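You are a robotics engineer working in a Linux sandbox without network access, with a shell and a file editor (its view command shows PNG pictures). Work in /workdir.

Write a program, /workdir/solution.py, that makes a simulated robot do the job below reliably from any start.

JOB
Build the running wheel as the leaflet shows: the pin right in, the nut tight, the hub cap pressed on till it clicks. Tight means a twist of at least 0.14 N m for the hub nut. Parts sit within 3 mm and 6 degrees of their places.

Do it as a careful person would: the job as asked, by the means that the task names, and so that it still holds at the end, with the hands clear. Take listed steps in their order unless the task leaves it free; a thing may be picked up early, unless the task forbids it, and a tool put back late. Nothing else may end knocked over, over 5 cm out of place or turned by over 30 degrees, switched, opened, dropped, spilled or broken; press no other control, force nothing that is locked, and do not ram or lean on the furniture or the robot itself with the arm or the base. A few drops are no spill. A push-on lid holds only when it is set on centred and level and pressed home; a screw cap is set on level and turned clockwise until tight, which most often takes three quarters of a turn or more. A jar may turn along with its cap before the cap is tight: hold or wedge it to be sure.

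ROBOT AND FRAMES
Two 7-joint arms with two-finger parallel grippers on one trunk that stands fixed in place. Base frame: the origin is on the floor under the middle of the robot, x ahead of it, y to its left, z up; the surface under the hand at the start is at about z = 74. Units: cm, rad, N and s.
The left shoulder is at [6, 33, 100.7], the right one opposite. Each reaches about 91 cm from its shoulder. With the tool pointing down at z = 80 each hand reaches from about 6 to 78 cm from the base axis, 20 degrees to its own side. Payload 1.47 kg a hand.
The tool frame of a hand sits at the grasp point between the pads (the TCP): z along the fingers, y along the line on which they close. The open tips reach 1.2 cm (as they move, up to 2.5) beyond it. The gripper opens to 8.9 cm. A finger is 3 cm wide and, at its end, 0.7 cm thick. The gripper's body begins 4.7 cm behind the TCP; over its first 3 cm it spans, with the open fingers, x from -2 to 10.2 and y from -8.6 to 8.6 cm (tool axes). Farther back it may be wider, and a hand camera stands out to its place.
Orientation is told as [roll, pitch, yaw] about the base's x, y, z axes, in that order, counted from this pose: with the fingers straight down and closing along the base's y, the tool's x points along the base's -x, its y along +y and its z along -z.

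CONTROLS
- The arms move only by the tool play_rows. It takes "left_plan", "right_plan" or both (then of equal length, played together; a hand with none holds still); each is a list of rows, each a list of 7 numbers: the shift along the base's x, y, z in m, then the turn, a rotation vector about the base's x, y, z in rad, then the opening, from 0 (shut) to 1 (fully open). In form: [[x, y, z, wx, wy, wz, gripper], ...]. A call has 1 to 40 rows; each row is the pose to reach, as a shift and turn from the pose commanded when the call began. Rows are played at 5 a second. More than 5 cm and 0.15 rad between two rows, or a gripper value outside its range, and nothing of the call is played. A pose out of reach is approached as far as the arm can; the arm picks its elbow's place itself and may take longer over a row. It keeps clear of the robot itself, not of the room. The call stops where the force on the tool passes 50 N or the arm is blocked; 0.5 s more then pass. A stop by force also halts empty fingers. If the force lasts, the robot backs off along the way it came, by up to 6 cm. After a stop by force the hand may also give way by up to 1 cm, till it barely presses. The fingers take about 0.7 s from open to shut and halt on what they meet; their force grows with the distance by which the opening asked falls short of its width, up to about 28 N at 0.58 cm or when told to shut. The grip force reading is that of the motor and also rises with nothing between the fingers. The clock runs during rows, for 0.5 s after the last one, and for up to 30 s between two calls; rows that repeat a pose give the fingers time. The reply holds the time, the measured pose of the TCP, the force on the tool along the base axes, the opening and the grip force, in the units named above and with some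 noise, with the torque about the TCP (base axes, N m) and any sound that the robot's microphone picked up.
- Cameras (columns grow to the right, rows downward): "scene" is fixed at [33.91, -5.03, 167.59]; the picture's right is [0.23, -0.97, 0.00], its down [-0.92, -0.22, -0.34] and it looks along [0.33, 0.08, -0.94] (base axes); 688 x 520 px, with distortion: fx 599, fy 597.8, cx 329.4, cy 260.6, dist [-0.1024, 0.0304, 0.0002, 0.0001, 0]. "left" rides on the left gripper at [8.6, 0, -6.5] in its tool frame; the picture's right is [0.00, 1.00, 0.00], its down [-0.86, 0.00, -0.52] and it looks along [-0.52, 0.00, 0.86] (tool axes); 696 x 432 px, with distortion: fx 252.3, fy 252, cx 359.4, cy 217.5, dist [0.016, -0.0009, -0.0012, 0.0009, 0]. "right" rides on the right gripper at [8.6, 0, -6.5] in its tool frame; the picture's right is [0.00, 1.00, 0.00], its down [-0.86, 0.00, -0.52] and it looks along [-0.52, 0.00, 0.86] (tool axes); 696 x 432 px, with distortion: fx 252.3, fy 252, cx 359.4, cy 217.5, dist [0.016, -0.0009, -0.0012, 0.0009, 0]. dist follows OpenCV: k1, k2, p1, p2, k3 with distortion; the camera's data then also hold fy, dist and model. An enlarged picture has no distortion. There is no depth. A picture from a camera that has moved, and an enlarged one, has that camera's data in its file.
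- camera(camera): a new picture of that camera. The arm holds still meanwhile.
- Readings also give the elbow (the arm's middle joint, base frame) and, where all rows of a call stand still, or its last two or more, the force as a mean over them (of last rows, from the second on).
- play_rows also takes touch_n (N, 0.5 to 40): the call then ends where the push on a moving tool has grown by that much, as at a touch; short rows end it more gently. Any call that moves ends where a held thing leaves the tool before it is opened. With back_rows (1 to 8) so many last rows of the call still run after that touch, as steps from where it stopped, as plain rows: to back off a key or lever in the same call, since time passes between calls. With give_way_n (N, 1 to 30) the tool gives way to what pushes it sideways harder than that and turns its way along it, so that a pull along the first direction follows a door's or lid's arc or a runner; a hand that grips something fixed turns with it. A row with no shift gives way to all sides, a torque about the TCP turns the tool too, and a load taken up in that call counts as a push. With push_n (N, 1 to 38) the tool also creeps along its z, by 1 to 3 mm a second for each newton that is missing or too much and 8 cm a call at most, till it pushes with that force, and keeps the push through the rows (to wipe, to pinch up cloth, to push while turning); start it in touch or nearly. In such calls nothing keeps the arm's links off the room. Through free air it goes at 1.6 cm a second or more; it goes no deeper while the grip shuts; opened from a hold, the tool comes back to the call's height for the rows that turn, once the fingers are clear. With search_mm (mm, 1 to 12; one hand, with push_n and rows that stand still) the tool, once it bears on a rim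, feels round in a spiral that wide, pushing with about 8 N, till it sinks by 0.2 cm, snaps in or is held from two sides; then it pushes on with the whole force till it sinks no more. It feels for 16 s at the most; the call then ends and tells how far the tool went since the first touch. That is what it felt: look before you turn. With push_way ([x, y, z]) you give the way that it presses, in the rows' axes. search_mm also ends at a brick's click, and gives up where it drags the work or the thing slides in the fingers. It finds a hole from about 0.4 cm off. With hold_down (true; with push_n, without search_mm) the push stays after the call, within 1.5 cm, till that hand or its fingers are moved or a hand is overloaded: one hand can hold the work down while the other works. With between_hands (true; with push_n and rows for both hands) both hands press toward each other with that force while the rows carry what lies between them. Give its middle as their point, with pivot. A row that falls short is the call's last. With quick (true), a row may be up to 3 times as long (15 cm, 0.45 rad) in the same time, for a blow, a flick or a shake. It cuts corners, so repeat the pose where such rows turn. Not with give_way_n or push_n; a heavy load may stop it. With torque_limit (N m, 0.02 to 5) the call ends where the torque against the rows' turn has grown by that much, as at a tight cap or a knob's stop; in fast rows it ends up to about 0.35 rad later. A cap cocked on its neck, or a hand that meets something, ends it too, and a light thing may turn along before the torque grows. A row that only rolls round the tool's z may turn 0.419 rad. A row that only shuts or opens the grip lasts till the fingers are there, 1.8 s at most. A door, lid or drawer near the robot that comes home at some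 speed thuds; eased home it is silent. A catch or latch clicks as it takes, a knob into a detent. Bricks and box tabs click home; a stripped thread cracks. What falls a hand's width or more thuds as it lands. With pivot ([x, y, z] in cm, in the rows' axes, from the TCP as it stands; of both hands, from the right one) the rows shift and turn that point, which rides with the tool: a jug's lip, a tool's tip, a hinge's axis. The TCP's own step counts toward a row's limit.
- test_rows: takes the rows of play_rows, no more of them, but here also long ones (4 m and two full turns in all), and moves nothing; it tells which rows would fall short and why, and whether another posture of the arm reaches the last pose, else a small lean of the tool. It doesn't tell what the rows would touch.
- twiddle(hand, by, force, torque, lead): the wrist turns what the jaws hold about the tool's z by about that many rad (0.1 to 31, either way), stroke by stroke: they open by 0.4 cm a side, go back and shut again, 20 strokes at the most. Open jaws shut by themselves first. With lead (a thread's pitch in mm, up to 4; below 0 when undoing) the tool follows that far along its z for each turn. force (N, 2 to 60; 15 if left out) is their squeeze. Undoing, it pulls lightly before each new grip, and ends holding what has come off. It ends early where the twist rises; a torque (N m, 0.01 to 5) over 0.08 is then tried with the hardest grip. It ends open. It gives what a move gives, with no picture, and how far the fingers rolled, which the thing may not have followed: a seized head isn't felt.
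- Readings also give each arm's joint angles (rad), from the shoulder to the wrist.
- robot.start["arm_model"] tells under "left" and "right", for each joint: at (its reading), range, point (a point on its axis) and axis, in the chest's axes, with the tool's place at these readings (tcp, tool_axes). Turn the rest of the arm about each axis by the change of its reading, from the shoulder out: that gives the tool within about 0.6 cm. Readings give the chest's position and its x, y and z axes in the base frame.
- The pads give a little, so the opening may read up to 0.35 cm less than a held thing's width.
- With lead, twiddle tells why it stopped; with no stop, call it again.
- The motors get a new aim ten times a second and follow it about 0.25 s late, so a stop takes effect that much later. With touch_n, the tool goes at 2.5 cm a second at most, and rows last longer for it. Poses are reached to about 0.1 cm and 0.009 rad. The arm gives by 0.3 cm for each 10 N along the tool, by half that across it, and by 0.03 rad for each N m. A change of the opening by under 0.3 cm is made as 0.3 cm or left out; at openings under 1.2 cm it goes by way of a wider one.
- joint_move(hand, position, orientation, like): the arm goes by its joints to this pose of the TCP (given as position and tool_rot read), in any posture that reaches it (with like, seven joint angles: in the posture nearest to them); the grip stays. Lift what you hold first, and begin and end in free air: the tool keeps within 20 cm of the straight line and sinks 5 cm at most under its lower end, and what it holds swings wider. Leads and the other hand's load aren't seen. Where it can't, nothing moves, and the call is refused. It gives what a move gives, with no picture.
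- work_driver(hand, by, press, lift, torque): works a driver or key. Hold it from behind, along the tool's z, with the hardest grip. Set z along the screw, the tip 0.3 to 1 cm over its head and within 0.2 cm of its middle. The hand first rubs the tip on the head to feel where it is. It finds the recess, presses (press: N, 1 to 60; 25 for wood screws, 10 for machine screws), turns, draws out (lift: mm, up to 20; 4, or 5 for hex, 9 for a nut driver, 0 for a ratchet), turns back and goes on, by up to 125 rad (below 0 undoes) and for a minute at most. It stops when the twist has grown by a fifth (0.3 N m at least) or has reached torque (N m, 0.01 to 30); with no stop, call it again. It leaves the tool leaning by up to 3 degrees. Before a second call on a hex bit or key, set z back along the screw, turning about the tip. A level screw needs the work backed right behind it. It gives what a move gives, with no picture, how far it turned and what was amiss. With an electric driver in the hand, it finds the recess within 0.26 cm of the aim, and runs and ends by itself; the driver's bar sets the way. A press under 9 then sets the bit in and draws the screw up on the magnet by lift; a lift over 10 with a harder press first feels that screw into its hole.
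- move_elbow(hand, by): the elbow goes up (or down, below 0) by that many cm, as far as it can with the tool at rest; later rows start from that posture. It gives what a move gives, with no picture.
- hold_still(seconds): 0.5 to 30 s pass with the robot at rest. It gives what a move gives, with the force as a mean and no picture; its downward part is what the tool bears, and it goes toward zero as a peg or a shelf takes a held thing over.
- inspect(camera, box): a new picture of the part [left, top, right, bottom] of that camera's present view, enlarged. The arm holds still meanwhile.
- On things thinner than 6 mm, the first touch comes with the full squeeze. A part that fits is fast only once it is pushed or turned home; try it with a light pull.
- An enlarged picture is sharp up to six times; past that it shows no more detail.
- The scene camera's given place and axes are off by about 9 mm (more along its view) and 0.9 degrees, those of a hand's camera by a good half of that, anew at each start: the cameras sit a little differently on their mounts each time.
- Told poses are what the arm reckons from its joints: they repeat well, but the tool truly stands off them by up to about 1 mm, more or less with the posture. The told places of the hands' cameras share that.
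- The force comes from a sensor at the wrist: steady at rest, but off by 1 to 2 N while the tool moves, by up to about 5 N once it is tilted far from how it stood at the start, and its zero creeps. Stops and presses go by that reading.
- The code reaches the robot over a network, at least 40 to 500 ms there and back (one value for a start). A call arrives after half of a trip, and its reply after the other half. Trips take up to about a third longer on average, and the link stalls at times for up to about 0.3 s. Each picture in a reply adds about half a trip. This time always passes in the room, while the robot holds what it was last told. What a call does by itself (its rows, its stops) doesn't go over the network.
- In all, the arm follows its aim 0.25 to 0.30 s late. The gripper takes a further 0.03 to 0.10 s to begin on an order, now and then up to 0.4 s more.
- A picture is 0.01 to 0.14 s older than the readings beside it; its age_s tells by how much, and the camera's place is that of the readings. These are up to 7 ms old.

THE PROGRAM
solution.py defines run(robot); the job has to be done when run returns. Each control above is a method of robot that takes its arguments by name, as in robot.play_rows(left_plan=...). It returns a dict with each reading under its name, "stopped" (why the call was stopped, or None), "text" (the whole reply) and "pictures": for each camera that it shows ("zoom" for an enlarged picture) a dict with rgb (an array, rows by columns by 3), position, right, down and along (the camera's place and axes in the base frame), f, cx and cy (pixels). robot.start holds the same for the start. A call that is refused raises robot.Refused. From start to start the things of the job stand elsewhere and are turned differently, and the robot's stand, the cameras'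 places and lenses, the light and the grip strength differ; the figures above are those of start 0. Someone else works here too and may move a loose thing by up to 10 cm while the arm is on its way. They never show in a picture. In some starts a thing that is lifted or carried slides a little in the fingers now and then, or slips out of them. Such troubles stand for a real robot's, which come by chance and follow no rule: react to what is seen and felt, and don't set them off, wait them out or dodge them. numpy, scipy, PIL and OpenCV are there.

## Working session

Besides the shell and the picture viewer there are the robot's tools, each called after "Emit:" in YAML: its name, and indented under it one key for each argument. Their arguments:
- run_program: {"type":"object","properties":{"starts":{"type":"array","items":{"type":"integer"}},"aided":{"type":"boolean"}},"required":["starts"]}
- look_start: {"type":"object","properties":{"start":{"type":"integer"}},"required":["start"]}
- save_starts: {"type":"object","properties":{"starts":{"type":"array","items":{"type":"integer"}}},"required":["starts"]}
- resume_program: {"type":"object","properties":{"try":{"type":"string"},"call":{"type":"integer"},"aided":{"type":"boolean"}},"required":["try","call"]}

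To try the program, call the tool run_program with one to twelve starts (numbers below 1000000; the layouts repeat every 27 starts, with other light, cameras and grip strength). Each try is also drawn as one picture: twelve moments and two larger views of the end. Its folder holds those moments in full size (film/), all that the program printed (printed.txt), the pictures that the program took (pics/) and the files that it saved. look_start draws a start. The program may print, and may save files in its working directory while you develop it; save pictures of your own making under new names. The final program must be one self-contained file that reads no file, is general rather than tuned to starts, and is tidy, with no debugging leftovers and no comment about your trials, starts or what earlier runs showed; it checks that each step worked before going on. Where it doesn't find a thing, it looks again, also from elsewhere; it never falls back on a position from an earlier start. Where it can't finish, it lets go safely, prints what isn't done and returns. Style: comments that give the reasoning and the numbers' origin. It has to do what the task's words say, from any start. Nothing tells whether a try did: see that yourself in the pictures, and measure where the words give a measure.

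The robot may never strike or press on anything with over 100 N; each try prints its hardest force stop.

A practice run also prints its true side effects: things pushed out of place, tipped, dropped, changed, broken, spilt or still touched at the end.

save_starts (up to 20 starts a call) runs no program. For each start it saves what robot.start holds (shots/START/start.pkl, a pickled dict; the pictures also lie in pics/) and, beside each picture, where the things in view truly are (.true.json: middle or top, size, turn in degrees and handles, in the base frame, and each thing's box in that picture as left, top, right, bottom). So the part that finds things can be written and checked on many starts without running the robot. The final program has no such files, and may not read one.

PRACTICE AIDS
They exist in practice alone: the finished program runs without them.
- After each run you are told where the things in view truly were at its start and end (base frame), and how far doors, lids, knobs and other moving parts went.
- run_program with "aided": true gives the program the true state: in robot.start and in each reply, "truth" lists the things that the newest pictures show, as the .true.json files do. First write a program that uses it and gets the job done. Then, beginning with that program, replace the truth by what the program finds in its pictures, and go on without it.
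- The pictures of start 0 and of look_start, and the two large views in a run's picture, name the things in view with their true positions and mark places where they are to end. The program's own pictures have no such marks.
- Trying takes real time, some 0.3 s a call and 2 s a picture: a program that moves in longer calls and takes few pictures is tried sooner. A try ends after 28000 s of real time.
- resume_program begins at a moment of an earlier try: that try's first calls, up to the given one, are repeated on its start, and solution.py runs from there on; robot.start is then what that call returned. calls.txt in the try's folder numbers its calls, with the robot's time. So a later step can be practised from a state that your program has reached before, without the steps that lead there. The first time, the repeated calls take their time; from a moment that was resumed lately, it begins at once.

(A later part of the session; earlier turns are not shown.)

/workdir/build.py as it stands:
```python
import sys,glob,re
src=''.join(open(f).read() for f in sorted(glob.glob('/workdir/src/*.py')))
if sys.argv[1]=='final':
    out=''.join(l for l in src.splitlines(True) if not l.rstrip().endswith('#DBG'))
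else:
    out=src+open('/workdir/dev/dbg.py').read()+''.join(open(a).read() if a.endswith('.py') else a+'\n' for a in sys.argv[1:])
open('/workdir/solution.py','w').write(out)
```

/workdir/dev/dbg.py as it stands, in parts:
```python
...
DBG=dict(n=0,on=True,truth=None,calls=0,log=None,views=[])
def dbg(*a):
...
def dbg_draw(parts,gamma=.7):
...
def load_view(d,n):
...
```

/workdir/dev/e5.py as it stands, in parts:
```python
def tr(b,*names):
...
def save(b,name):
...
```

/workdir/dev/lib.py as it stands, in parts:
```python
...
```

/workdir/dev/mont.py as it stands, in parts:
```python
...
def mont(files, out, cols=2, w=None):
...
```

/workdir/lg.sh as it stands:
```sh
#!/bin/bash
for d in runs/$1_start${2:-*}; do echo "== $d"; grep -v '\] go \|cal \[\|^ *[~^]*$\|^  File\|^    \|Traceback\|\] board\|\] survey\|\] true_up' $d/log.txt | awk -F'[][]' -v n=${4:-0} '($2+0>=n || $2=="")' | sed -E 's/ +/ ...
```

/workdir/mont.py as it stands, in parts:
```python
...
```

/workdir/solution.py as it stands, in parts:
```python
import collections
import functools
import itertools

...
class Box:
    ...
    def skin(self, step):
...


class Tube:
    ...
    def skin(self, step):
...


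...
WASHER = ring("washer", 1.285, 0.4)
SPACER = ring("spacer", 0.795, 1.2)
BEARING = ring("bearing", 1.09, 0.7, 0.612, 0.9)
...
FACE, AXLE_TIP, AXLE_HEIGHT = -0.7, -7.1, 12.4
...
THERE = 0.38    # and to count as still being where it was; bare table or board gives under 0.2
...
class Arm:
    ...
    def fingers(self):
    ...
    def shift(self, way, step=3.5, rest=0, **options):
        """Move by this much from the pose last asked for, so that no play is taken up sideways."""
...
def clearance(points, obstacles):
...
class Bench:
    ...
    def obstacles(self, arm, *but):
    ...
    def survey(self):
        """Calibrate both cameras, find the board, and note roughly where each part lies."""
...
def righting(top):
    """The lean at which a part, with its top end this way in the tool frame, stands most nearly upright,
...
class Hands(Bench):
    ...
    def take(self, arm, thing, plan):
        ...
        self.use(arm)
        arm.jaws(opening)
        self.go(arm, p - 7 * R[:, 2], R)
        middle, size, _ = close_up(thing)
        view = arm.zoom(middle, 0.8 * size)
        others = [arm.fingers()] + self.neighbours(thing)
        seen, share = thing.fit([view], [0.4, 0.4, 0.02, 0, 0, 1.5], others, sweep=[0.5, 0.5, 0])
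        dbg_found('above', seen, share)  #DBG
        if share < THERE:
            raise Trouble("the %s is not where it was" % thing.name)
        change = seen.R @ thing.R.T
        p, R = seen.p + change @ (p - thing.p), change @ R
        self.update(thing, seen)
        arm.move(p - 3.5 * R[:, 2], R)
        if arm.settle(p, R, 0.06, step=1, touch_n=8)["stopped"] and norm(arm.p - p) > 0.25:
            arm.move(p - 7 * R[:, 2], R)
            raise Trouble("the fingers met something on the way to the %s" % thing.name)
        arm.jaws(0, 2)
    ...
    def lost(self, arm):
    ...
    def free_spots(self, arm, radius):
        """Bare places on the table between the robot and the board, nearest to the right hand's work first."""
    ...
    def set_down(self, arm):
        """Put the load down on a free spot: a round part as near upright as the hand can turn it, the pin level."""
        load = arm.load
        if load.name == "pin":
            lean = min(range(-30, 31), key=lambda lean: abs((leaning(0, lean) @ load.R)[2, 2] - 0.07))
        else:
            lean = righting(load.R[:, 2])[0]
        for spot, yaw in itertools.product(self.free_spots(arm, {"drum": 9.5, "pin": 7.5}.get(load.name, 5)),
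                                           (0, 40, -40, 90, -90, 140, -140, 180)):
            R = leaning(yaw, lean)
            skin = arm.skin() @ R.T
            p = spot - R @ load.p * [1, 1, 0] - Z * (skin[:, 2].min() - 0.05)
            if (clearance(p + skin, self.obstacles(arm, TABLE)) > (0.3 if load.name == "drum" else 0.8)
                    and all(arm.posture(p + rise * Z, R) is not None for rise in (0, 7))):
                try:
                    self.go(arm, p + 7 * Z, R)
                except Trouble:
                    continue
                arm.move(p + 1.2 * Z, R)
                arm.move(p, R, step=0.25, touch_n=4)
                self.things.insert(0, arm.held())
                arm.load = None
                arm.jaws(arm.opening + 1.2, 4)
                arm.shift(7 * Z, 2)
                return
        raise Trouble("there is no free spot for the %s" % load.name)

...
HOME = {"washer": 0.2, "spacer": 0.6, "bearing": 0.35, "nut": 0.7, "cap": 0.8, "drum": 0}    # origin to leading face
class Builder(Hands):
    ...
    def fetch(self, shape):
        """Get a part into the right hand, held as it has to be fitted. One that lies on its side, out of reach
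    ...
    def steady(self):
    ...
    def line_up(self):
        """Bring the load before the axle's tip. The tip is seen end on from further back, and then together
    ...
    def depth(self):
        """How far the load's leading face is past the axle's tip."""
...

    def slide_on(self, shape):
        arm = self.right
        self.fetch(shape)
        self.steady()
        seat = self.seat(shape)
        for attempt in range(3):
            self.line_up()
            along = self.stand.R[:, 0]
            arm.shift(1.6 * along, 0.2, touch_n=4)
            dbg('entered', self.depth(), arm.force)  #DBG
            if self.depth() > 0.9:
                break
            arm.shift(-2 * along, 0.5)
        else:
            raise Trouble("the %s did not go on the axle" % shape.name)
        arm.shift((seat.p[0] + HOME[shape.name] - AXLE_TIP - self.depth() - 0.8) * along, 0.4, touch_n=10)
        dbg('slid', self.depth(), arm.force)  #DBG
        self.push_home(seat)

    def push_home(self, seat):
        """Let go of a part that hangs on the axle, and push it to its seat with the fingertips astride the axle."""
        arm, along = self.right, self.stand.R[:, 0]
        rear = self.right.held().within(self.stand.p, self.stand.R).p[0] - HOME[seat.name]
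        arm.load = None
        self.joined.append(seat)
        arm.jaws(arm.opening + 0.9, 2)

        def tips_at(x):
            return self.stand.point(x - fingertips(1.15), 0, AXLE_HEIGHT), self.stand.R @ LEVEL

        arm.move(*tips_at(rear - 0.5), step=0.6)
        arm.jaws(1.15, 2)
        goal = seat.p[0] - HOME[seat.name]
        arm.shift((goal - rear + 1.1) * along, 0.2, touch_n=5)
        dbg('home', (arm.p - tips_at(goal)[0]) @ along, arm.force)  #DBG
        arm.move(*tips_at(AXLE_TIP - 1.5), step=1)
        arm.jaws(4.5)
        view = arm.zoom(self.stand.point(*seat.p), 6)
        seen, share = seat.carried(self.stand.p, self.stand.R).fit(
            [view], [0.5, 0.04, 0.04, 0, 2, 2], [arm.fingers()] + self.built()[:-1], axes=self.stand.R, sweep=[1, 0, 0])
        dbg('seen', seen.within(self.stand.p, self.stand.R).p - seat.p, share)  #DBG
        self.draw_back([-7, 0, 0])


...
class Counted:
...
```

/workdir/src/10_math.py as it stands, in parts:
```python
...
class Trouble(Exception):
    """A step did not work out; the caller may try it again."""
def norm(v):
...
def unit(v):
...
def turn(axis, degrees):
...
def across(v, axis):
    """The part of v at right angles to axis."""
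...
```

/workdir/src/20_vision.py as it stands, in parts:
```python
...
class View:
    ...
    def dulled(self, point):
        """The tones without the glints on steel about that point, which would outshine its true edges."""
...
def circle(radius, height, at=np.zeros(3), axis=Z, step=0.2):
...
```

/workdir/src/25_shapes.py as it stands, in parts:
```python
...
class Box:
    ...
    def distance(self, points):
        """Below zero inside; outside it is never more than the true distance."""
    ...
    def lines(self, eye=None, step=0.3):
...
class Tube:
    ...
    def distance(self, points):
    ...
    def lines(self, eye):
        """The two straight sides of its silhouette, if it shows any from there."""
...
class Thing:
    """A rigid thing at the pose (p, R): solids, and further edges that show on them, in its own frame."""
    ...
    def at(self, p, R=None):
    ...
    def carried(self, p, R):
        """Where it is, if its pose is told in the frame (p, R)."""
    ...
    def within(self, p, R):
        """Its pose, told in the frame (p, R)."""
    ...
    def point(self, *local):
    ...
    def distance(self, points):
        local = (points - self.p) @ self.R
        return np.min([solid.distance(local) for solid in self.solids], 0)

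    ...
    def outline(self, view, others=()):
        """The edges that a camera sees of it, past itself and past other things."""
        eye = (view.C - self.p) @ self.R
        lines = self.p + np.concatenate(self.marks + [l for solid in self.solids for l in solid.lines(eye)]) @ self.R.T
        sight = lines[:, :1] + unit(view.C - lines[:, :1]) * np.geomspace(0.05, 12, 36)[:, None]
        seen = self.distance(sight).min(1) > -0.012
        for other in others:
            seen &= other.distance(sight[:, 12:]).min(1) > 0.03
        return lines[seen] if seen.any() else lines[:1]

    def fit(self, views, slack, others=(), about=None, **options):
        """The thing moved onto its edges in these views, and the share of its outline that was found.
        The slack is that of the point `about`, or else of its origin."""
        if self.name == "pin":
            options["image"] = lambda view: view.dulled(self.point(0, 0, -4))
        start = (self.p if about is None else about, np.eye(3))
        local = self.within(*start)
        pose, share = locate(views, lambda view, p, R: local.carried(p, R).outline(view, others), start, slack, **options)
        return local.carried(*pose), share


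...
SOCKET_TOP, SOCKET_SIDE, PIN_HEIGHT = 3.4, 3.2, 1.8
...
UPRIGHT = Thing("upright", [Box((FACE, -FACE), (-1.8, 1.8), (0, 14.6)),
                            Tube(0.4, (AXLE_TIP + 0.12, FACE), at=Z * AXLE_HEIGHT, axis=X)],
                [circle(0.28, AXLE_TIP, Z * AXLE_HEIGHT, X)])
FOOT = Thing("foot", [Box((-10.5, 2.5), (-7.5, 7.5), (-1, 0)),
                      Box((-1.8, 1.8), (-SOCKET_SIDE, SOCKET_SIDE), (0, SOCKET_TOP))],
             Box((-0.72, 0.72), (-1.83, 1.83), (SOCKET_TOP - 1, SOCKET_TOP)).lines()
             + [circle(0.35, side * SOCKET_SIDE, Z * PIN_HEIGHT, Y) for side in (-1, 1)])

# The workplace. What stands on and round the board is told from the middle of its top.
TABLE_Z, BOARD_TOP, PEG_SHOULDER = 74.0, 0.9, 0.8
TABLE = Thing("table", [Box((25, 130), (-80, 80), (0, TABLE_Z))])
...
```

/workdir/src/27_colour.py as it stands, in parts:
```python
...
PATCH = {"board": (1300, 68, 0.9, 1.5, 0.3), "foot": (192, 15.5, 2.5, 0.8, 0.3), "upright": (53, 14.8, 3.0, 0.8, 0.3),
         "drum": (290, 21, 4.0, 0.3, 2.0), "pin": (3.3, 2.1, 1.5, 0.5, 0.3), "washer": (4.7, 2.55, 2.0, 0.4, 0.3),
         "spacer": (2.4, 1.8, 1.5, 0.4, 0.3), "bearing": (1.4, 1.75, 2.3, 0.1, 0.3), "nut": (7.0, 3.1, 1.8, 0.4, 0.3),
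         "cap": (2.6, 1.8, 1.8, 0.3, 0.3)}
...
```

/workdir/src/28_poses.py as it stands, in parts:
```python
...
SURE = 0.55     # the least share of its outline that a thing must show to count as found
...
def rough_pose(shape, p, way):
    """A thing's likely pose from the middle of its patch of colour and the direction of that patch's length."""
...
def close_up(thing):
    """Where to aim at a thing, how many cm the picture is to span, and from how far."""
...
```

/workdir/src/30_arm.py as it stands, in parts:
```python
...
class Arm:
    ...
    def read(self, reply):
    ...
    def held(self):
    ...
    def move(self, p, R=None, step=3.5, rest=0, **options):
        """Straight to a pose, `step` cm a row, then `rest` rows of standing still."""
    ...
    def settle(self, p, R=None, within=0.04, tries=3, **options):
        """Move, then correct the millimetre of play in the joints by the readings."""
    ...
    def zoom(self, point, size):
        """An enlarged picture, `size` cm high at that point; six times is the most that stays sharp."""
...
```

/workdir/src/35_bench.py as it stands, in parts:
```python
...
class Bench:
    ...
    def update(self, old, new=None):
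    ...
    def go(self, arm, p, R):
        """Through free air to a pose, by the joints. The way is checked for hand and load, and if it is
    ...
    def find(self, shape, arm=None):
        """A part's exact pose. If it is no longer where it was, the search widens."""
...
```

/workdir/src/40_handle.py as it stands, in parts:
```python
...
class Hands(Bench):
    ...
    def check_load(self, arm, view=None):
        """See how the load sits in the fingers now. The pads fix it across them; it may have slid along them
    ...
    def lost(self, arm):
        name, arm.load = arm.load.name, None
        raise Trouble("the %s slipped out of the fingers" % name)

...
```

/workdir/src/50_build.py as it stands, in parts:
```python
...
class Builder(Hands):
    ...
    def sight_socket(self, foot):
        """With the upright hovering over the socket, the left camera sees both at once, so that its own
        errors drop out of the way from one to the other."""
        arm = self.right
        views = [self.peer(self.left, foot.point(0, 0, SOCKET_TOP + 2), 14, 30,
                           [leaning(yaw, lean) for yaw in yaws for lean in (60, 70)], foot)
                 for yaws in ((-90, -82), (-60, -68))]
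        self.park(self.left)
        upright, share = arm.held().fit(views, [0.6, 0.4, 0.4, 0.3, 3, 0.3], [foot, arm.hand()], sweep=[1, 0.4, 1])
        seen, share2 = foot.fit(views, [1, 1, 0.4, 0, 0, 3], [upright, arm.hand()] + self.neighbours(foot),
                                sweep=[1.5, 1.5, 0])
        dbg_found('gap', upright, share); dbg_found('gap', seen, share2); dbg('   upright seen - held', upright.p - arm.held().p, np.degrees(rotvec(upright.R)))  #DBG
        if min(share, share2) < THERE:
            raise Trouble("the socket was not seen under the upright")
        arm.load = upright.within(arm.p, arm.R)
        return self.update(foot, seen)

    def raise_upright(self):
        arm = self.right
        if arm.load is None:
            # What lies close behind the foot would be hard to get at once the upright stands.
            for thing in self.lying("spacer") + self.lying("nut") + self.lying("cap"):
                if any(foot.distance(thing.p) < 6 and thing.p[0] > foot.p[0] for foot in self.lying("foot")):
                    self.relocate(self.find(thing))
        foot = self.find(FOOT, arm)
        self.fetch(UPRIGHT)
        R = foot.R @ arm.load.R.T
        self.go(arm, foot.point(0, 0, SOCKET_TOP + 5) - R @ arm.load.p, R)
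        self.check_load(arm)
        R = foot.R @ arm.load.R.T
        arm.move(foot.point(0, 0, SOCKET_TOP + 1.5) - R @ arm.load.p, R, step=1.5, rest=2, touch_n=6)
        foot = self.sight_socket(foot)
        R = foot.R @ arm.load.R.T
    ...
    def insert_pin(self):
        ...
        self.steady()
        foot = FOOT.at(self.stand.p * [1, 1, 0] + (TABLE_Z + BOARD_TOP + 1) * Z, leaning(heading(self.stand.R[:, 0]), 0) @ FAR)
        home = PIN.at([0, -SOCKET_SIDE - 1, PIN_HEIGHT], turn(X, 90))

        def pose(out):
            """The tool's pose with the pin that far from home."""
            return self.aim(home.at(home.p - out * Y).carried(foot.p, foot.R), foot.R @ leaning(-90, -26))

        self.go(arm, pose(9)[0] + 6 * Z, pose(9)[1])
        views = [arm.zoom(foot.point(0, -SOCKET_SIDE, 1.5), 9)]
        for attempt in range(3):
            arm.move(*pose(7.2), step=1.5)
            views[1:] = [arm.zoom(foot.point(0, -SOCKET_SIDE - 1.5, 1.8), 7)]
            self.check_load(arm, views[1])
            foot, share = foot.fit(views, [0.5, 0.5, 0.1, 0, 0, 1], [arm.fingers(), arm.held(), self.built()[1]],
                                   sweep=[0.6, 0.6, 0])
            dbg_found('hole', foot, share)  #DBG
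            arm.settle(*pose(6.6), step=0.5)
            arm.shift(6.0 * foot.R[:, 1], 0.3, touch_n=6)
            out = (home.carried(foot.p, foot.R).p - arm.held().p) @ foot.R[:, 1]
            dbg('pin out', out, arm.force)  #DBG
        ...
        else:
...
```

Emit:
run_program:
  starts: [32,7,4]
  aided: true

```text
start 32: the program ran to its end; ended at 81 s after 63 calls; force stops 0; side effects: runner upright is still touched; picture: runs/026_start32/film.png
truly, at the start (base frame, cm): wheel upright middle [63.7, -4.2, 79.8], turned -90.0 degrees; locking pin middle [46.0, -3.7, 74.6], turned -69.0 degrees; nylon washer middle [70.5, -12.2, 75.9], turned -90.0 degrees; nylon washer middle [70.5, -18.7, 75.9], turned -90.0 degrees; axle spacer middle [59.5, -9.4, 75.5], turned -85.0 degrees; ball bearing middle [64.5, -12.2, 76.0], turned -90.0 degrees; ball bearing middle [64.5, -18.7, 76.0], turned -90.0 degrees; wheel drum middle [59.3, 31.0, 78.0], turned 89.0 degrees; hub nut middle [60.3, -20.9, 75.6], turned -16.0 degrees; hub cap middle [45.2, -21.5, 74.8], turned -89.0 degrees; blue t-shirt middle [73.2, -38.7, 77.5], its own corners (two of the hem, then the upper outer ends) [[65.5, -39.4, 74.5], [72.7, -38.5, 74.5], [78.3, -48.8, 74.5], [67.8, -31.2, 74.5]], the middle of its top edge [81.8, -41.1, 74.9], 20% lying open; laundry basket middle [73.0, -40.0, 78.0], turned -90.0 degrees; running wheel work board middle [63.0, 9.3, 75.1], turned -90.0 degrees; wheel foot middle [64.0, 9.3, 77.1], turned -90.0 degrees
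truly, at the end (base frame, cm): wheel upright middle [64.7, 9.2, 88.2], turned -90.0 degrees; locking pin middle [46.0, -3.7, 74.6], turned -69.0 degrees; nylon washer middle [70.5, -12.2, 75.9], turned -90.0 degrees; nylon washer middle [70.5, -18.7, 75.9], turned -90.0 degrees; axle spacer middle [59.5, -9.4, 75.5], turned -85.0 degrees; ball bearing middle [64.5, -12.2, 76.0], turned -90.0 degrees; ball bearing middle [64.5, -18.7, 76.0], turned -90.0 degrees; wheel drum middle [59.3, 31.0, 78.0], turned 89.0 degrees; hub nut middle [60.3, -20.9, 75.6], turned -16.0 degrees; hub cap middle [45.2, -21.5, 74.8], turned -89.0 degrees; wheel foot middle [64.0, 9.3, 77.1], turned -90.0 degrees; running wheel work board middle [63.0, 9.3, 75.1], turned -90.0 degrees; leaflet middle [89.3, 8.1, 87.3], turned -90.0 degrees
EXC

start 7: the program ran to its end; ended at 80 s after 51 calls; force stops 0; side effects: none; picture: runs/026_start7/film.png
truly, at the start (base frame, cm): wheel upright middle [68.7, -9.2, 79.8], turned -90.0 degrees; locking pin middle [54.5, -16.6, 75.4], turned -33.0 degrees; nylon washer middle [75.5, -17.2, 75.9], turned -90.0 degrees; nylon washer middle [75.5, -23.7, 75.9], turned -90.0 degrees; axle spacer middle [80.6, -9.8, 75.5], turned 67.0 degrees; ball bearing middle [69.5, -17.2, 76.0], turned -90.0 degrees; ball bearing middle [69.5, -23.7, 76.0], turned -90.0 degrees; wheel drum middle [73.1, 26.9, 78.0], turned -167.0 degrees; hub nut middle [62.5, -29.4, 75.6], turned -77.0 degrees; hub cap middle [56.0, -31.6, 74.8], turned 92.0 degrees; running wheel work board middle [68.0, 4.3, 75.1], turned -90.0 degrees; wheel foot middle [69.0, 4.3, 77.1], turned -90.0 degrees
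truly, at the end (base frame, cm): wheel upright middle [68.7, -9.2, 79.8], turned -91.0 degrees; locking pin middle [54.5, -16.6, 75.4], turned -33.0 degrees; nylon washer middle [75.5, -17.2, 75.9], turned -90.0 degrees; nylon washer middle [75.5, -23.7, 75.9], turned -90.0 degrees; axle spacer middle [80.6, -9.8, 75.5], turned 67.0 degrees; ball bearing middle [69.5, -17.2, 76.0], turned -90.0 degrees; ball bearing middle [69.5, -23.7, 76.0], turned -90.0 degrees; wheel drum middle [73.1, 26.9, 78.0], turned -167.0 degrees; hub nut middle [62.5, -29.4, 75.6], turned -77.0 degrees; hub cap middle [56.0, -31.6, 74.8], turned 92.0 degrees; wheel foot middle [69.0, 4.3, 77.1], turned -90.0 degrees; running wheel work board middle [68.0, 4.3, 75.1], turned -90.0 degrees; leaflet middle [96.5, 2.3, 87.3], turned -88.0 degrees; blue t-shirt middle [78.2, -43.7, 77.5], its own corners (two of the hem, then the upper outer ends) [[70.5, -44.4, 74.5], [77.7, -43.5, 74.5], [83.3, -53.8, 74.5], [72.8, -36.2, 74.5]], the middle of its top edge [86.8, -46.1, 74.9], 20% lying open; laundry basket middle [78.0, -45.0, 78.0], turned -90.0 degrees
EXC

start 4: the program ran to its end; ended at 252 s after 162 calls; force stops 0; side effects: runner upright is still touched; runner pin is still touched; picture: runs/026_start4/film.png
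truly, at the start (base frame, cm): wheel upright middle [63.7, -9.2, 79.8], turned -90.0 degrees; locking pin middle [51.8, -11.3, 76.1], turned -90.0 degrees; nylon washer middle [70.5, -17.2, 75.9], turned -90.0 degrees; nylon washer middle [70.5, -23.7, 75.9], turned -90.0 degrees; axle spacer middle [74.7, 0.2, 75.5], turned 60.0 degrees; ball bearing middle [64.5, -17.2, 76.0], turned -90.0 degrees; ball bearing middle [64.5, -23.7, 76.0], turned -90.0 degrees; wheel drum middle [67.1, 24.8, 78.0], turned -13.0 degrees; hub nut middle [56.9, -25.4, 75.6], turned -4.0 degrees; hub cap middle [44.9, -23.8, 74.8], turned 96.0 degrees; wheel foot middle [64.0, 4.3, 77.1], turned -90.0 degrees; running wheel work board middle [63.0, 4.3, 75.1], turned -90.0 degrees
truly, at the end (base frame, cm): wheel upright middle [65.1, 4.2, 83.2], turned -90.0 degrees; locking pin middle [68.0, -6.1, 77.7], turned -90.0 degrees; nylon washer middle [70.5, -17.2, 75.9], turned -90.0 degrees; nylon washer middle [70.5, -23.7, 75.9], turned -90.0 degrees; axle spacer middle [42.7, -9.5, 74.6], turned -4.0 degrees; ball bearing middle [64.5, -17.2, 76.0], turned -90.0 degrees; ball bearing middle [64.5, -23.7, 76.0], turned -90.0 degrees; wheel drum middle [67.1, 24.8, 78.0], turned -13.0 degrees; hub nut middle [56.9, -25.4, 75.6], turned -4.0 degrees; hub cap middle [44.9, -23.8, 74.8], turned 96.0 degrees; wheel foot middle [64.2, 4.2, 77.1], turned -90.0 degrees; running wheel work board middle [63.0, 4.3, 75.1], turned -90.0 degrees; leaflet middle [91.1, 10.0, 87.3], turned -86.0 degrees; blue t-shirt middle [73.3, -43.7, 77.5], its own corners (two of the hem, then the upper outer ends) [[65.5, -44.4, 74.5], [72.7, -43.4, 74.5], [78.4, -53.8, 74.5], [67.9, -36.1, 74.5]], the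 middle of its top edge [81.8, -46.1, 74.9], 20% lying open; laundry basket middle [73.0, -45.0, 78.0], turned -90.0 degrees
EXC
```

```bash
cd /workdir; ./lg.sh 026 '*' 150 50
```

```text
== runs/026_start32
[51] load upright [-9.2 0.02 0.59] moved [ 0.01 0.02 -0.11] turned [-0.02 -1.19 -0.24] share 0.90 op 3.60 n 1
[55] load upright [-9.22 0.01 0.63] moved [-0.03 -0.01 0.04] turned [0.03 0. 0.08] share 0.90 op 3.60 n 1
[63] gap upright [67.56 10.04 80.06] tilt 1.0 yaw 0.0 share 0.33 err [-0.46 0.8 -0.89] (92 yaw -90.0)
[63] gap foot [68. 9.3 75.45] tilt 0.0 yaw 0.0 share 0.67 err [ 0. -0.01 -0.45] (0 yaw -90.0)
[63] upright seen - held [-0.49 0.75 -0.78] [ 0.26 -0.94 0.04]
<run_path>.Trouble: the socket was not seen under the upright
[63] wall 92.55
== runs/026_start4
[61] examine foot [67.94 4.26 75.62] tilt 0.2 yaw 0.2 share 0.89 err [-0.06 -0.05 -0.29] (0 yaw -90.0)
[67] examine upright [56.28 -9.25 76.35] tilt 91.3 yaw -0.0 share 0.76 err [-0.05 -0.05 -0.42] (0 yaw -90.0)
[67] grip upright z [ 0.17 -0. -0.98] y [-0. -1. 0.] depth 0.15 gap 1.40
[71] above upright [56.29 -9.23 76.59] tilt 90.0 yaw 0.2 share 0.74 err [-0.11 -0. -0.01] (0 yaw -90.0)
[79] load upright [-9.32 0.02 1.06] moved [-0.03 0.02 0.33] turned [ 0.13 1.28 -0.12] share 0.86 op 3.60 n 1
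[83] load upright [-9.38 -0. 0.92] moved [-0.06 -0.02 -0.15] turned [ 0.04 -1.9 0.06] share 0.85 op 3.60 n 10
[91] gap upright [67.92 4.3 79.71] tilt 0.7 yaw 0.2 share 0.49 err [ 0.13 -0.01 -1.34] (91 yaw -90.0)
[91] gap foot [68.12 4.26 75.71] tilt 0.0 yaw 0.1 share 0.73 err [ 0.12 -0.05 -0.19] (0 yaw -90.0)
[91] upright seen - held [-0.05 -0.02 -1.12] [ 0.02 -0.73 0.23]
[95] socket 0 0 [-0.01 0.06 2.03] [-0.6 -0.4 -2.6]
[100] socket 1 0 [-0.06 -0.03 -0.22] [-0.8 0. -3.1]
[100] slid 0.00
[103] T wheel upright [64.9, 4.3, 83.2] -90.00 90
[103] T wheel foot [64.1, 4.3, 77.1] -90.00 0
[103] SAVED s1
[110] examine pin [ 51.7 -14.42 76.03] tilt 90.3 yaw -90.2 share 0.73 err [-0.09 -0.02 -0.06] (0 yaw -90.0)
[110] grip pin z [ 0. 0.38 -0.93] y [-1. 0. -0.] depth 0.40 gap 1.40
[115] steady upright [67.94 4.11 75.7 ] tilt 0.3 yaw 0.3 share 0.76 err [-0.15 -0.17 -0.2 ] (90 yaw -90.0)
[120] held [ 0.1 0.02 -0.03] [-3.35 2.27 12.53]
[126] stand upright [68.02 4.14 75.77] tilt 1.3 yaw 0.5 share 0.68 err [-0.02 -0.07 -0.06] (89 yaw -90.0)
[126] [-0.14 1.26 0.49]
[126] grip pin z [ 0. 0.38 -0.93] y [-1. 0. -0.] depth 0.40 gap 1.40
[131] above pin [ 51.78 -14.29 76.03] tilt 90.3 yaw -90.1 share 0.86 err [-0.02 0.11 -0.06] (0 yaw -90.0)
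[140] load pin [ 0.41 -0.01 1.98] moved [ 0.01 -0.01 0.02] turned [ 0.11 1.55 -0.02] share 0.98 op 1.57 n 1
[146] load pin [ 0.33 -0. 2.02] moved [-0.08 0. 0.04] turned [-0. -0.71 -0.01] share 0.95 op 1.57 n 1
[146] hole foot [67.85 4.09 75.79] tilt 0.0 yaw 0.6 share 0.56 err [-0.35 -0.15 -0.11] (0 yaw -90.0)
[148] pin out 5.89 [ 0.4 -0.1 0. ]
[151] load pin [ 0.29 -0.01 2.06] moved [-0.04 -0. 0.04] turned [0.03 0.52 0.08] share 0.99 op 1.57 n 1
[151] hole foot [67.86 4.17 75.74] tilt 0.0 yaw 0.6 share 0.53 err [-0.34 -0.07 -0.16] (0 yaw -90.0)
[154] pin out 5.93 [ 0.2 -1.3 0.1]
[157] load pin [ 0.25 -0.01 2.09] moved [-0.04 -0. 0.03] turned [-0.07 -0.22 -0.17] share 1.00 op 1.57 n 1
[157] hole foot [67.87 4.29 75.73] tilt 0.0 yaw 0.7 share 0.59 err [-0.33 0.04 -0.17] (0 yaw -90.0)
[161] pin out 5.99 [-0.2 -0.7 -0.4]
<run_path>.Trouble: the pin did not go into its hole
[162] wall 414.69
== runs/026_start7
<run_path>.Trouble: the upright slipped out of the fingers
[51] wall 78.15
```

```bash
cd /workdir; ls runs/026_start32/f0[56]* runs/026_start4/f0[89]* runs/026_start4/f1[45]*; cat > dev/t3.py <<'EOF'
import sys; sys.path.insert(0,'.')
exec(open('dev/lib.py').read())
ims=[]
for st,ns,p,f in ((32,(59,62),[68.02,9.25,80.9],[68,9.3,75.9]),(4,(87,90),[67.9,4.3,81],[68,4.3,75.9])):
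    for n in ns:
        v=load_view('runs/026_start%d'%st,n); u=UPRIGHT.at(p); F=FOOT.at(f)
        ims+=list(dbg_draw([(v,0,u.outline(v,[F])),(v,0,F.outline(v,[u]))]).values())
mont([i[:,150:-150] for i in ims],'v/a.png',2,650)
EOF
rm -f v/a.png; python3 dev/t3.py
```

```text
runs/026_start32/f051.jpg
runs/026_start32/f055.jpg
runs/026_start32/f059.jpg
runs/026_start32/f062.jpg
runs/026_start4/f083.jpg
runs/026_start4/f087.jpg
runs/026_start4/f090.jpg
runs/026_start4/f140.jpg
runs/026_start4/f143.jpg
runs/026_start4/f146.jpg
runs/026_start4/f151.jpg
runs/026_start4/f157.jpg
```

View /workdir/v/a.png

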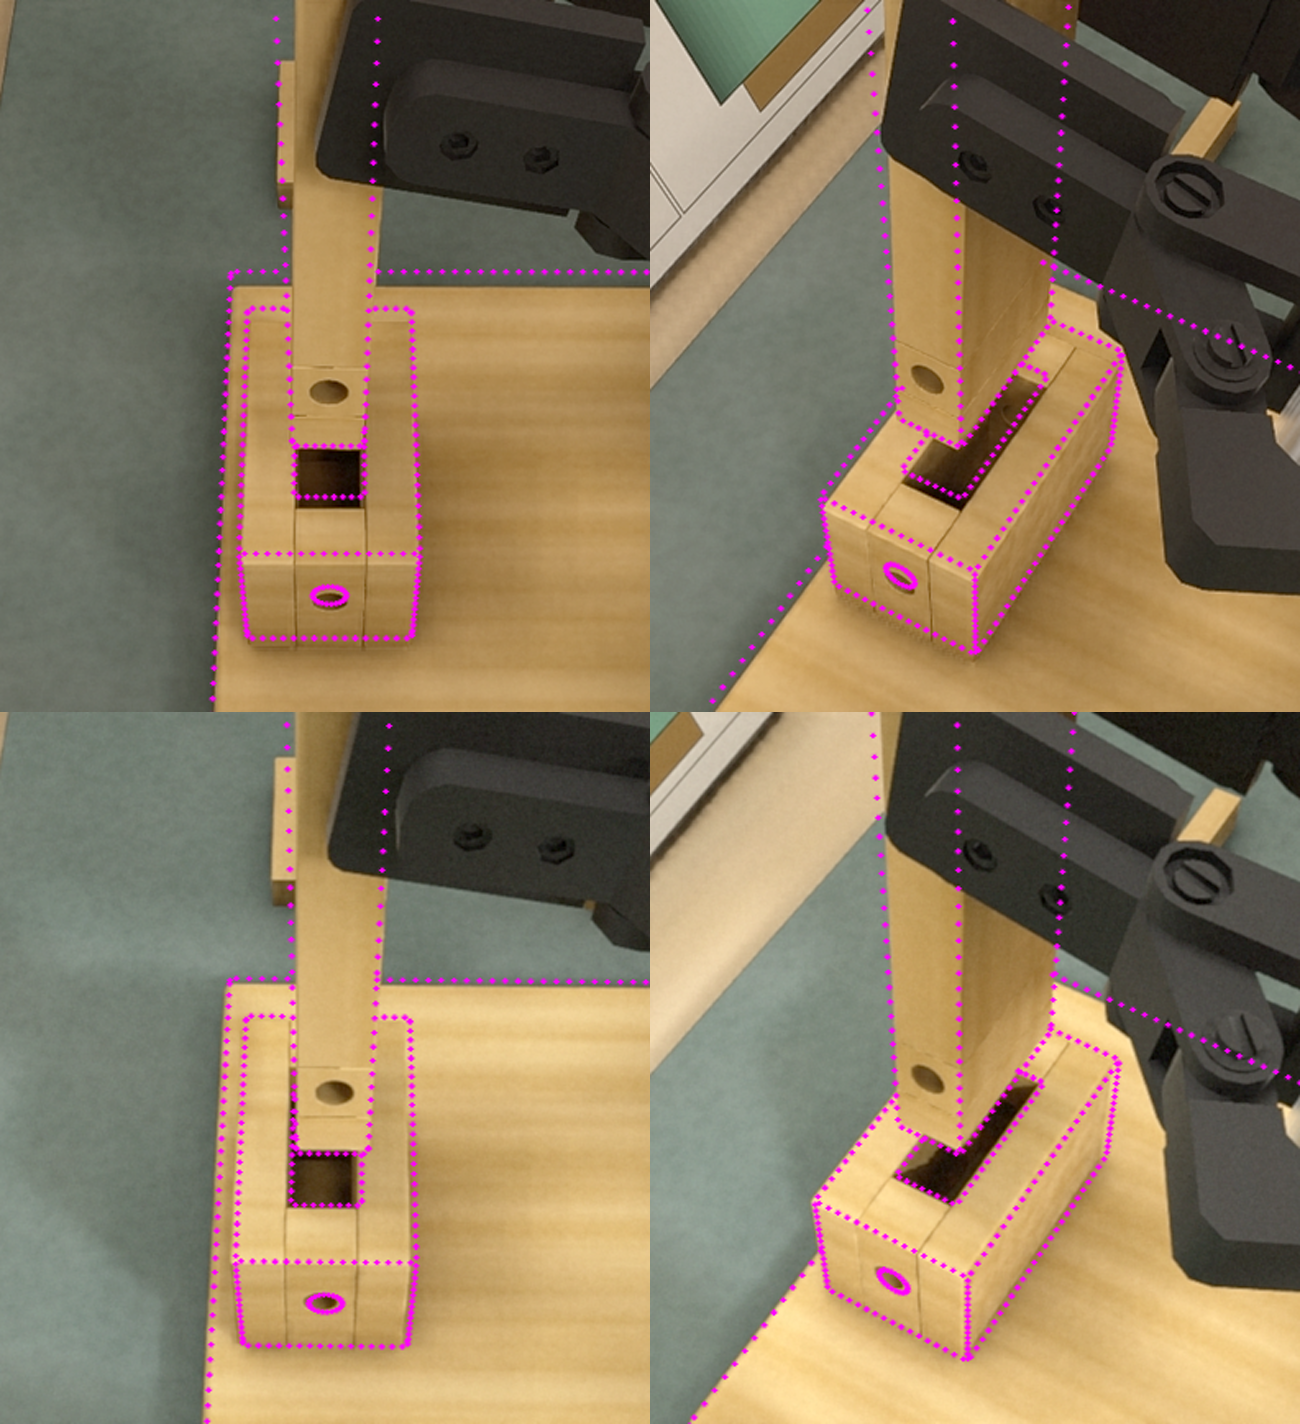

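```bash
cd /workdir; rm -f v/a.png; python3 mont.py v/a.png 2 750 runs/026_start4/f143.jpg runs/026_start4/f146.jpg $(ls runs/026_start4/pics/*zoom.png | tail -4 | head -1)  $(ls runs/026_start4/pics/*zoom.png | tail -1)
```

```text
(no output)
```

View /workdir/v/a.png

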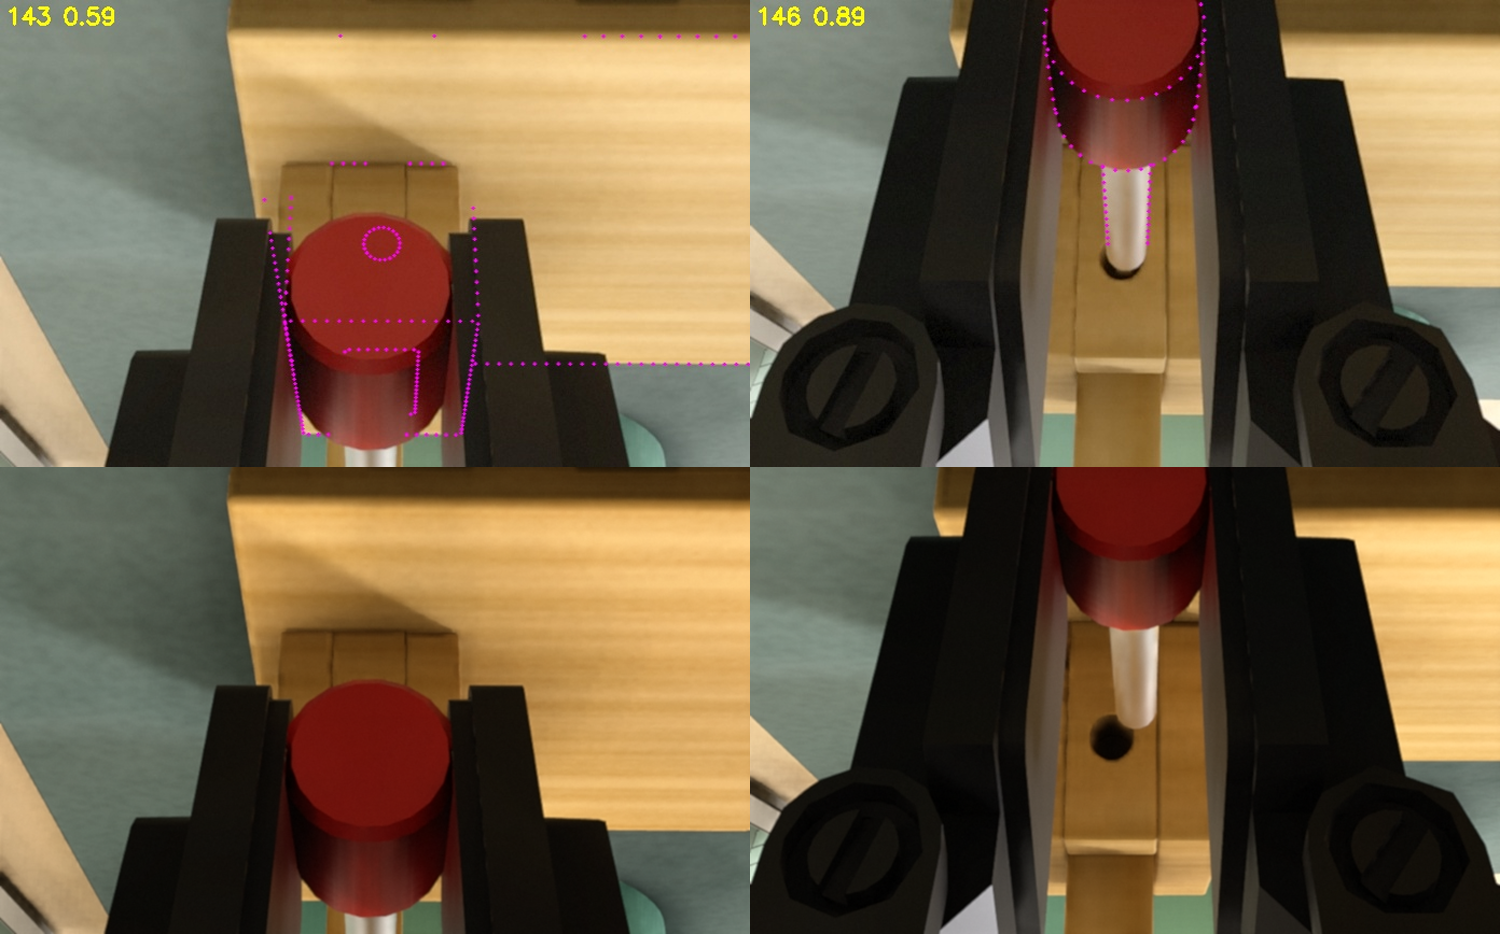

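```bash
cd /workdir; python3 - <<'EOF'
from dev.sub import *
sub('25','''        return np.min([solid.distance(local) for solid in self.solids], 0)''',
'''        return functools.reduce(np.minimum, (solid.distance(local) for solid in self.solids), np.full(local.shape[:-1], 99))''')
cut('25','        sight = lines[:, :1]','        return lines[seen]','''        start, way = lines[:, :1], unit(view.C - lines[:, :1])
        seen = self.distance(start + way * np.geomspace(0.05, 12, 36)[:, None]).min(1) > -0.012
        for other in others:
            seen &= other.distance(start + way * np.arange(0.3, min(norm(eye) - 3, 20), 0.3)[:, None]).min(1, initial=1) > 0.03
''')
sub('25','''        if self.name == "pin":
            options["image"] = lambda view: view.dulled(self.point(0, 0, -4))
''','''        options["image"] = {"pin": lambda view: view.dulled(self.point(0, 0, -4)),
                            "hole": lambda view: view.tones.mean(2)}.get(self.name)
''')
sub('25','''
# The workplace.''','''# The pin's holes are all that shows well where wood lies before wood. Their z points out of the wood, and their
# outline runs clockwise, so that only a step from dark inside to light outside counts.
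HOLE = Thing("hole", [], [circle(0.34, 0, axis=-Z, step=0.07)])

# The workplace.''')
cut('50','        upright, share = arm.held().fit(views','    def raise_upright','''        moved = []
        for thing, side, sweep in (arm.held(), 1.8, [1, 0.4, 1.2]), (foot, SOCKET_SIDE, [0.8, 0.8, 0.4]):
            expected = HOLE.at([0, side, PIN_HEIGHT], turn(X, -90)).carried(thing.p, thing.R)
            hole, share = expected.fit(views, [0.6, 0.4, 0.4, 0, 0, 0], sweep=sweep, reaches=(6, 4, 3))
            dbg('hole', thing.name, hole.p, hole.p - expected.p, share)  #DBG
            if share < SURE:
                raise Trouble("the %s was not seen where it should be" % thing.name)
            moved.append(thing.at(thing.p + hole.p - expected.p))
        arm.load = moved[0].within(arm.p, arm.R)
        return self.update(foot, moved[1])

''')
sub('50','foot.point(0, 0, SOCKET_TOP + 2), 14, 30,','foot.point(0, 2.5, SOCKET_TOP + 0.8), 9, 28,')
sub('50','foot = self.find(FOOT, arm)','foot = self.find(FOOT, self.left)')
cut('50','        self.go(arm, pose(9)[0] + 6 * Z','            arm.settle(*pose(6.6)','''        # The hole is seen once over the pin's head, and once beside its tip.
        self.go(arm, pose(8.5)[0] + 8.5 * Z, pose(8.5)[1])
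        views = [arm.zoom(foot.point(0, -SOCKET_SIDE, PIN_HEIGHT), 5)]
        for attempt in range(3):
            arm.move(pose(7.6)[0] - 0.2 * Z, pose(7.6)[1], step=1.5, touch_n=8)
            views.append(arm.zoom(foot.point(0, -SOCKET_SIDE - 3, PIN_HEIGHT), 7))
            self.check_load(arm, views[-1])
            expected = HOLE.at([0, -SOCKET_SIDE, PIN_HEIGHT], turn(X, 90)).carried(foot.p, foot.R)
            hole, share = expected.fit(views[-1 if attempt else 0:], [0.5, 0.1 if attempt else 0.4, 0.2, 0, 0, 0],
                                       sweep=[0.8, 0.5 * (not attempt), 0.4], reaches=(6, 4, 3))
            dbg('hole', hole.p, hole.p - expected.p, share)  #DBG
            if share < SURE:
                raise Trouble("the pin's hole was not seen")
            foot = foot.at(foot.p + hole.p - expected.p)
''')
sub('40','''        name, arm.load = arm.load.name, None
        raise Trouble("the %s slipped out of the fingers" % name)''','''        """What has left the fingers is looked for first below them."""
        thing, arm.load = arm.held(), None
        place = close_up(thing)[0] * [1, 1, 0] + (TABLE_Z + PATCH[thing.name][2]) * Z
        self.things.insert(0, rough_pose(thing, place, unit(across(thing.R[:, 2], Z) + 1e-3 * X)))
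        raise Trouble("the %s slipped out of the fingers" % thing.name)''')
EOF
cat > dev/t3.py <<'EOF'
import sys; sys.path.insert(0,'.')
exec(open('dev/lib.py').read())
for st,ns,p,f in ((32,(59,62),[68.05,9.3,80.85],[68,9.3,75.9]),(4,(87,90),[67.97,4.3,80.83],[68,4.3,75.9])):
    views=[load_view('runs/026_start%d'%st,n) for n in ns]
    for thing, side, sweep in (UPRIGHT.at(p), 1.8, [1, 0.4, 1.2]), (FOOT.at(f), SOCKET_SIDE, [0.8, 0.8, 0.4]):
      for off in ([0,0,0],[.7,.2,-.3]):
        expected = HOLE.at(np.array([0, side, PIN_HEIGHT])+off, turn(X, -90)).carried(thing.p, thing.R)
        hole, share = expected.fit(views, [0.6, 0.4, 0.4, 0, 0, 0], sweep=sweep, reaches=(6, 4, 3)); print(hole.p,share)
for n in 146,151,157:
    v=load_view('runs/026_start4',n); e=HOLE.at([68,1,77.7],turn(X,90)); h,s=e.fit([v],[.5,.1,.2,0,0,0],sweep=[.8,0,.4],reaches=(6,4,3)); print(h.p,s)
EOF
python3 dev/t3.py
```

```text
[68.01 11.07 82.56] 1.0
[68.01 11.07 82.56] 1.0
[67.99 12.54 77.5 ] 1.0
[67.99 12.54 77.5 ] 1.0
[67.87  6.1  82.84] 1.0
[67.87  6.1  82.84] 1.0
[68.11  7.49 77.75] 1.0
[68.12  7.49 77.74] 1.0
[68.17  0.99 77.69] 0.6097560975609756
[68.17  1.02 77.65] 0.8536585365853658
[68.17  0.99 77.66] 0.8292682926829268
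```

```bash
cd /workdir; python3 - <<'EOF'
from dev.sub import *
sub('50','''0.2, 0, 0, 0],
                                       sweep=[0.8''','''0.2, 0, 0, 0],
                                       [arm.held()], sweep=[0.8''')
sub('50','''            if share < SURE:
                raise Trouble("the pin's hole''','''            if share < THERE:
                raise Trouble("the pin's hole''')
sub('40','''            lean = righting(load.R[:, 2])[0]
        for spot, yaw in itertools.product(self.free_spots(arm, {"drum": 9.5, "pin": 7.5}.get(load.name, 5)),''',
'''            lean = righting(-load.R[:, 0] if load.name == "upright" else load.R[:, 2])[0]
        for spot, yaw in itertools.product(self.free_spots(arm, {"drum": 9.5, "upright": 8, "pin": 7.5}.get(load.name, 5)),''')
sub('40','''            p = spot - R @ load.p * [1, 1, 0] - Z''','''            p = spot - R @ close_up(load)[0] * [1, 1, 0] - Z''')
sub('40','''        if share < SURE:
            raise Trouble("the %s sits badly in the fingers" % held.name)
''','''        if share < SURE:
            self.set_down(arm)
            raise Trouble("the %s sat badly in the fingers" % held.name)
''')
cut('50','    def slide_on(','    def push_home(','''    def slide_on(self, shape):
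        arm = self.right
        self.fetch(shape)
        self.steady()
        seat = self.seat(shape)
        for attempt in range(3):
            self.line_up()
            along = self.stand.R[:, 0]
            arm.shift(1.6 * along, 0.2, touch_n=4)
            dbg('entered', self.depth(), arm.force)  #DBG
            if self.depth() > 0.9:
                break
            arm.shift(-2 * along, 0.5)
        else:
            raise Trouble("the %s did not go on the axle" % shape.name)
        arm.shift((seat.p[0] + HOME[shape.name] - AXLE_TIP - self.depth() - 0.8) * along, 0.4, touch_n=10)
        dbg('slid', self.depth(), arm.force)  #DBG
        self.push_home(seat)

''')
open('src/60_run.py','w').write('''
    def recover(self):
        """After a failed step: draw the hands back into free air, and note what has left the fingers."""
        for arm in [self.right] + [self.left] * (not self.holding):
            if clearance(arm.p + arm.skin() @ arm.R.T, self.obstacles(arm)) < 2:
                arm.shift(-6 * arm.R[:, 2] if arm.load is None or arm.R[2, 2] > -0.1 else 6 * Z, 1, touch_n=15)
            if arm.load is not None and arm.opening < 0.2:
                with contextlib.suppress(Trouble):
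                    self.lost(arm)
        if self.left.load is not None:
            self.set_down(self.left)

    def attempt(self, step):
        for _ in range(5):
            try:
                return step()
            except (Trouble, self.robot.Refused) as trouble:
                dbg('TROUBLE', trouble)  #DBG
                last = trouble
                with contextlib.suppress(Trouble, self.robot.Refused):
                    self.recover()
        raise Trouble(last)
''')
sub('10','import collections\n','import collections\nimport contextlib\n')
EOF
cat > dev/e6.py <<'EOF'
def run(robot):
    t0=time.time(); b=Builder(Counted(robot))
    try:
        b.survey(); save(b,'s0')
        b.attempt(b.raise_upright); tr(b,'upright','foot'); save(b,'s1')
        b.attempt(b.insert_pin); tr(b,'upright','foot','pin'); save(b,'s2')
        for s in WASHER,SPACER,BEARING: b.attempt(lambda:b.slide_on(s)); tr(b,'upright',s.name); save(b,'s_'+s.name)
    except Exception: dbg(traceback.format_exc()); print('EXC')
    dbg('wall',time.time()-t0)
EOF
python3 build.py dev/e5.py dev/e6.py; python3 -c "exec(open('solution.py').read())"
```

```text
(no output)
```

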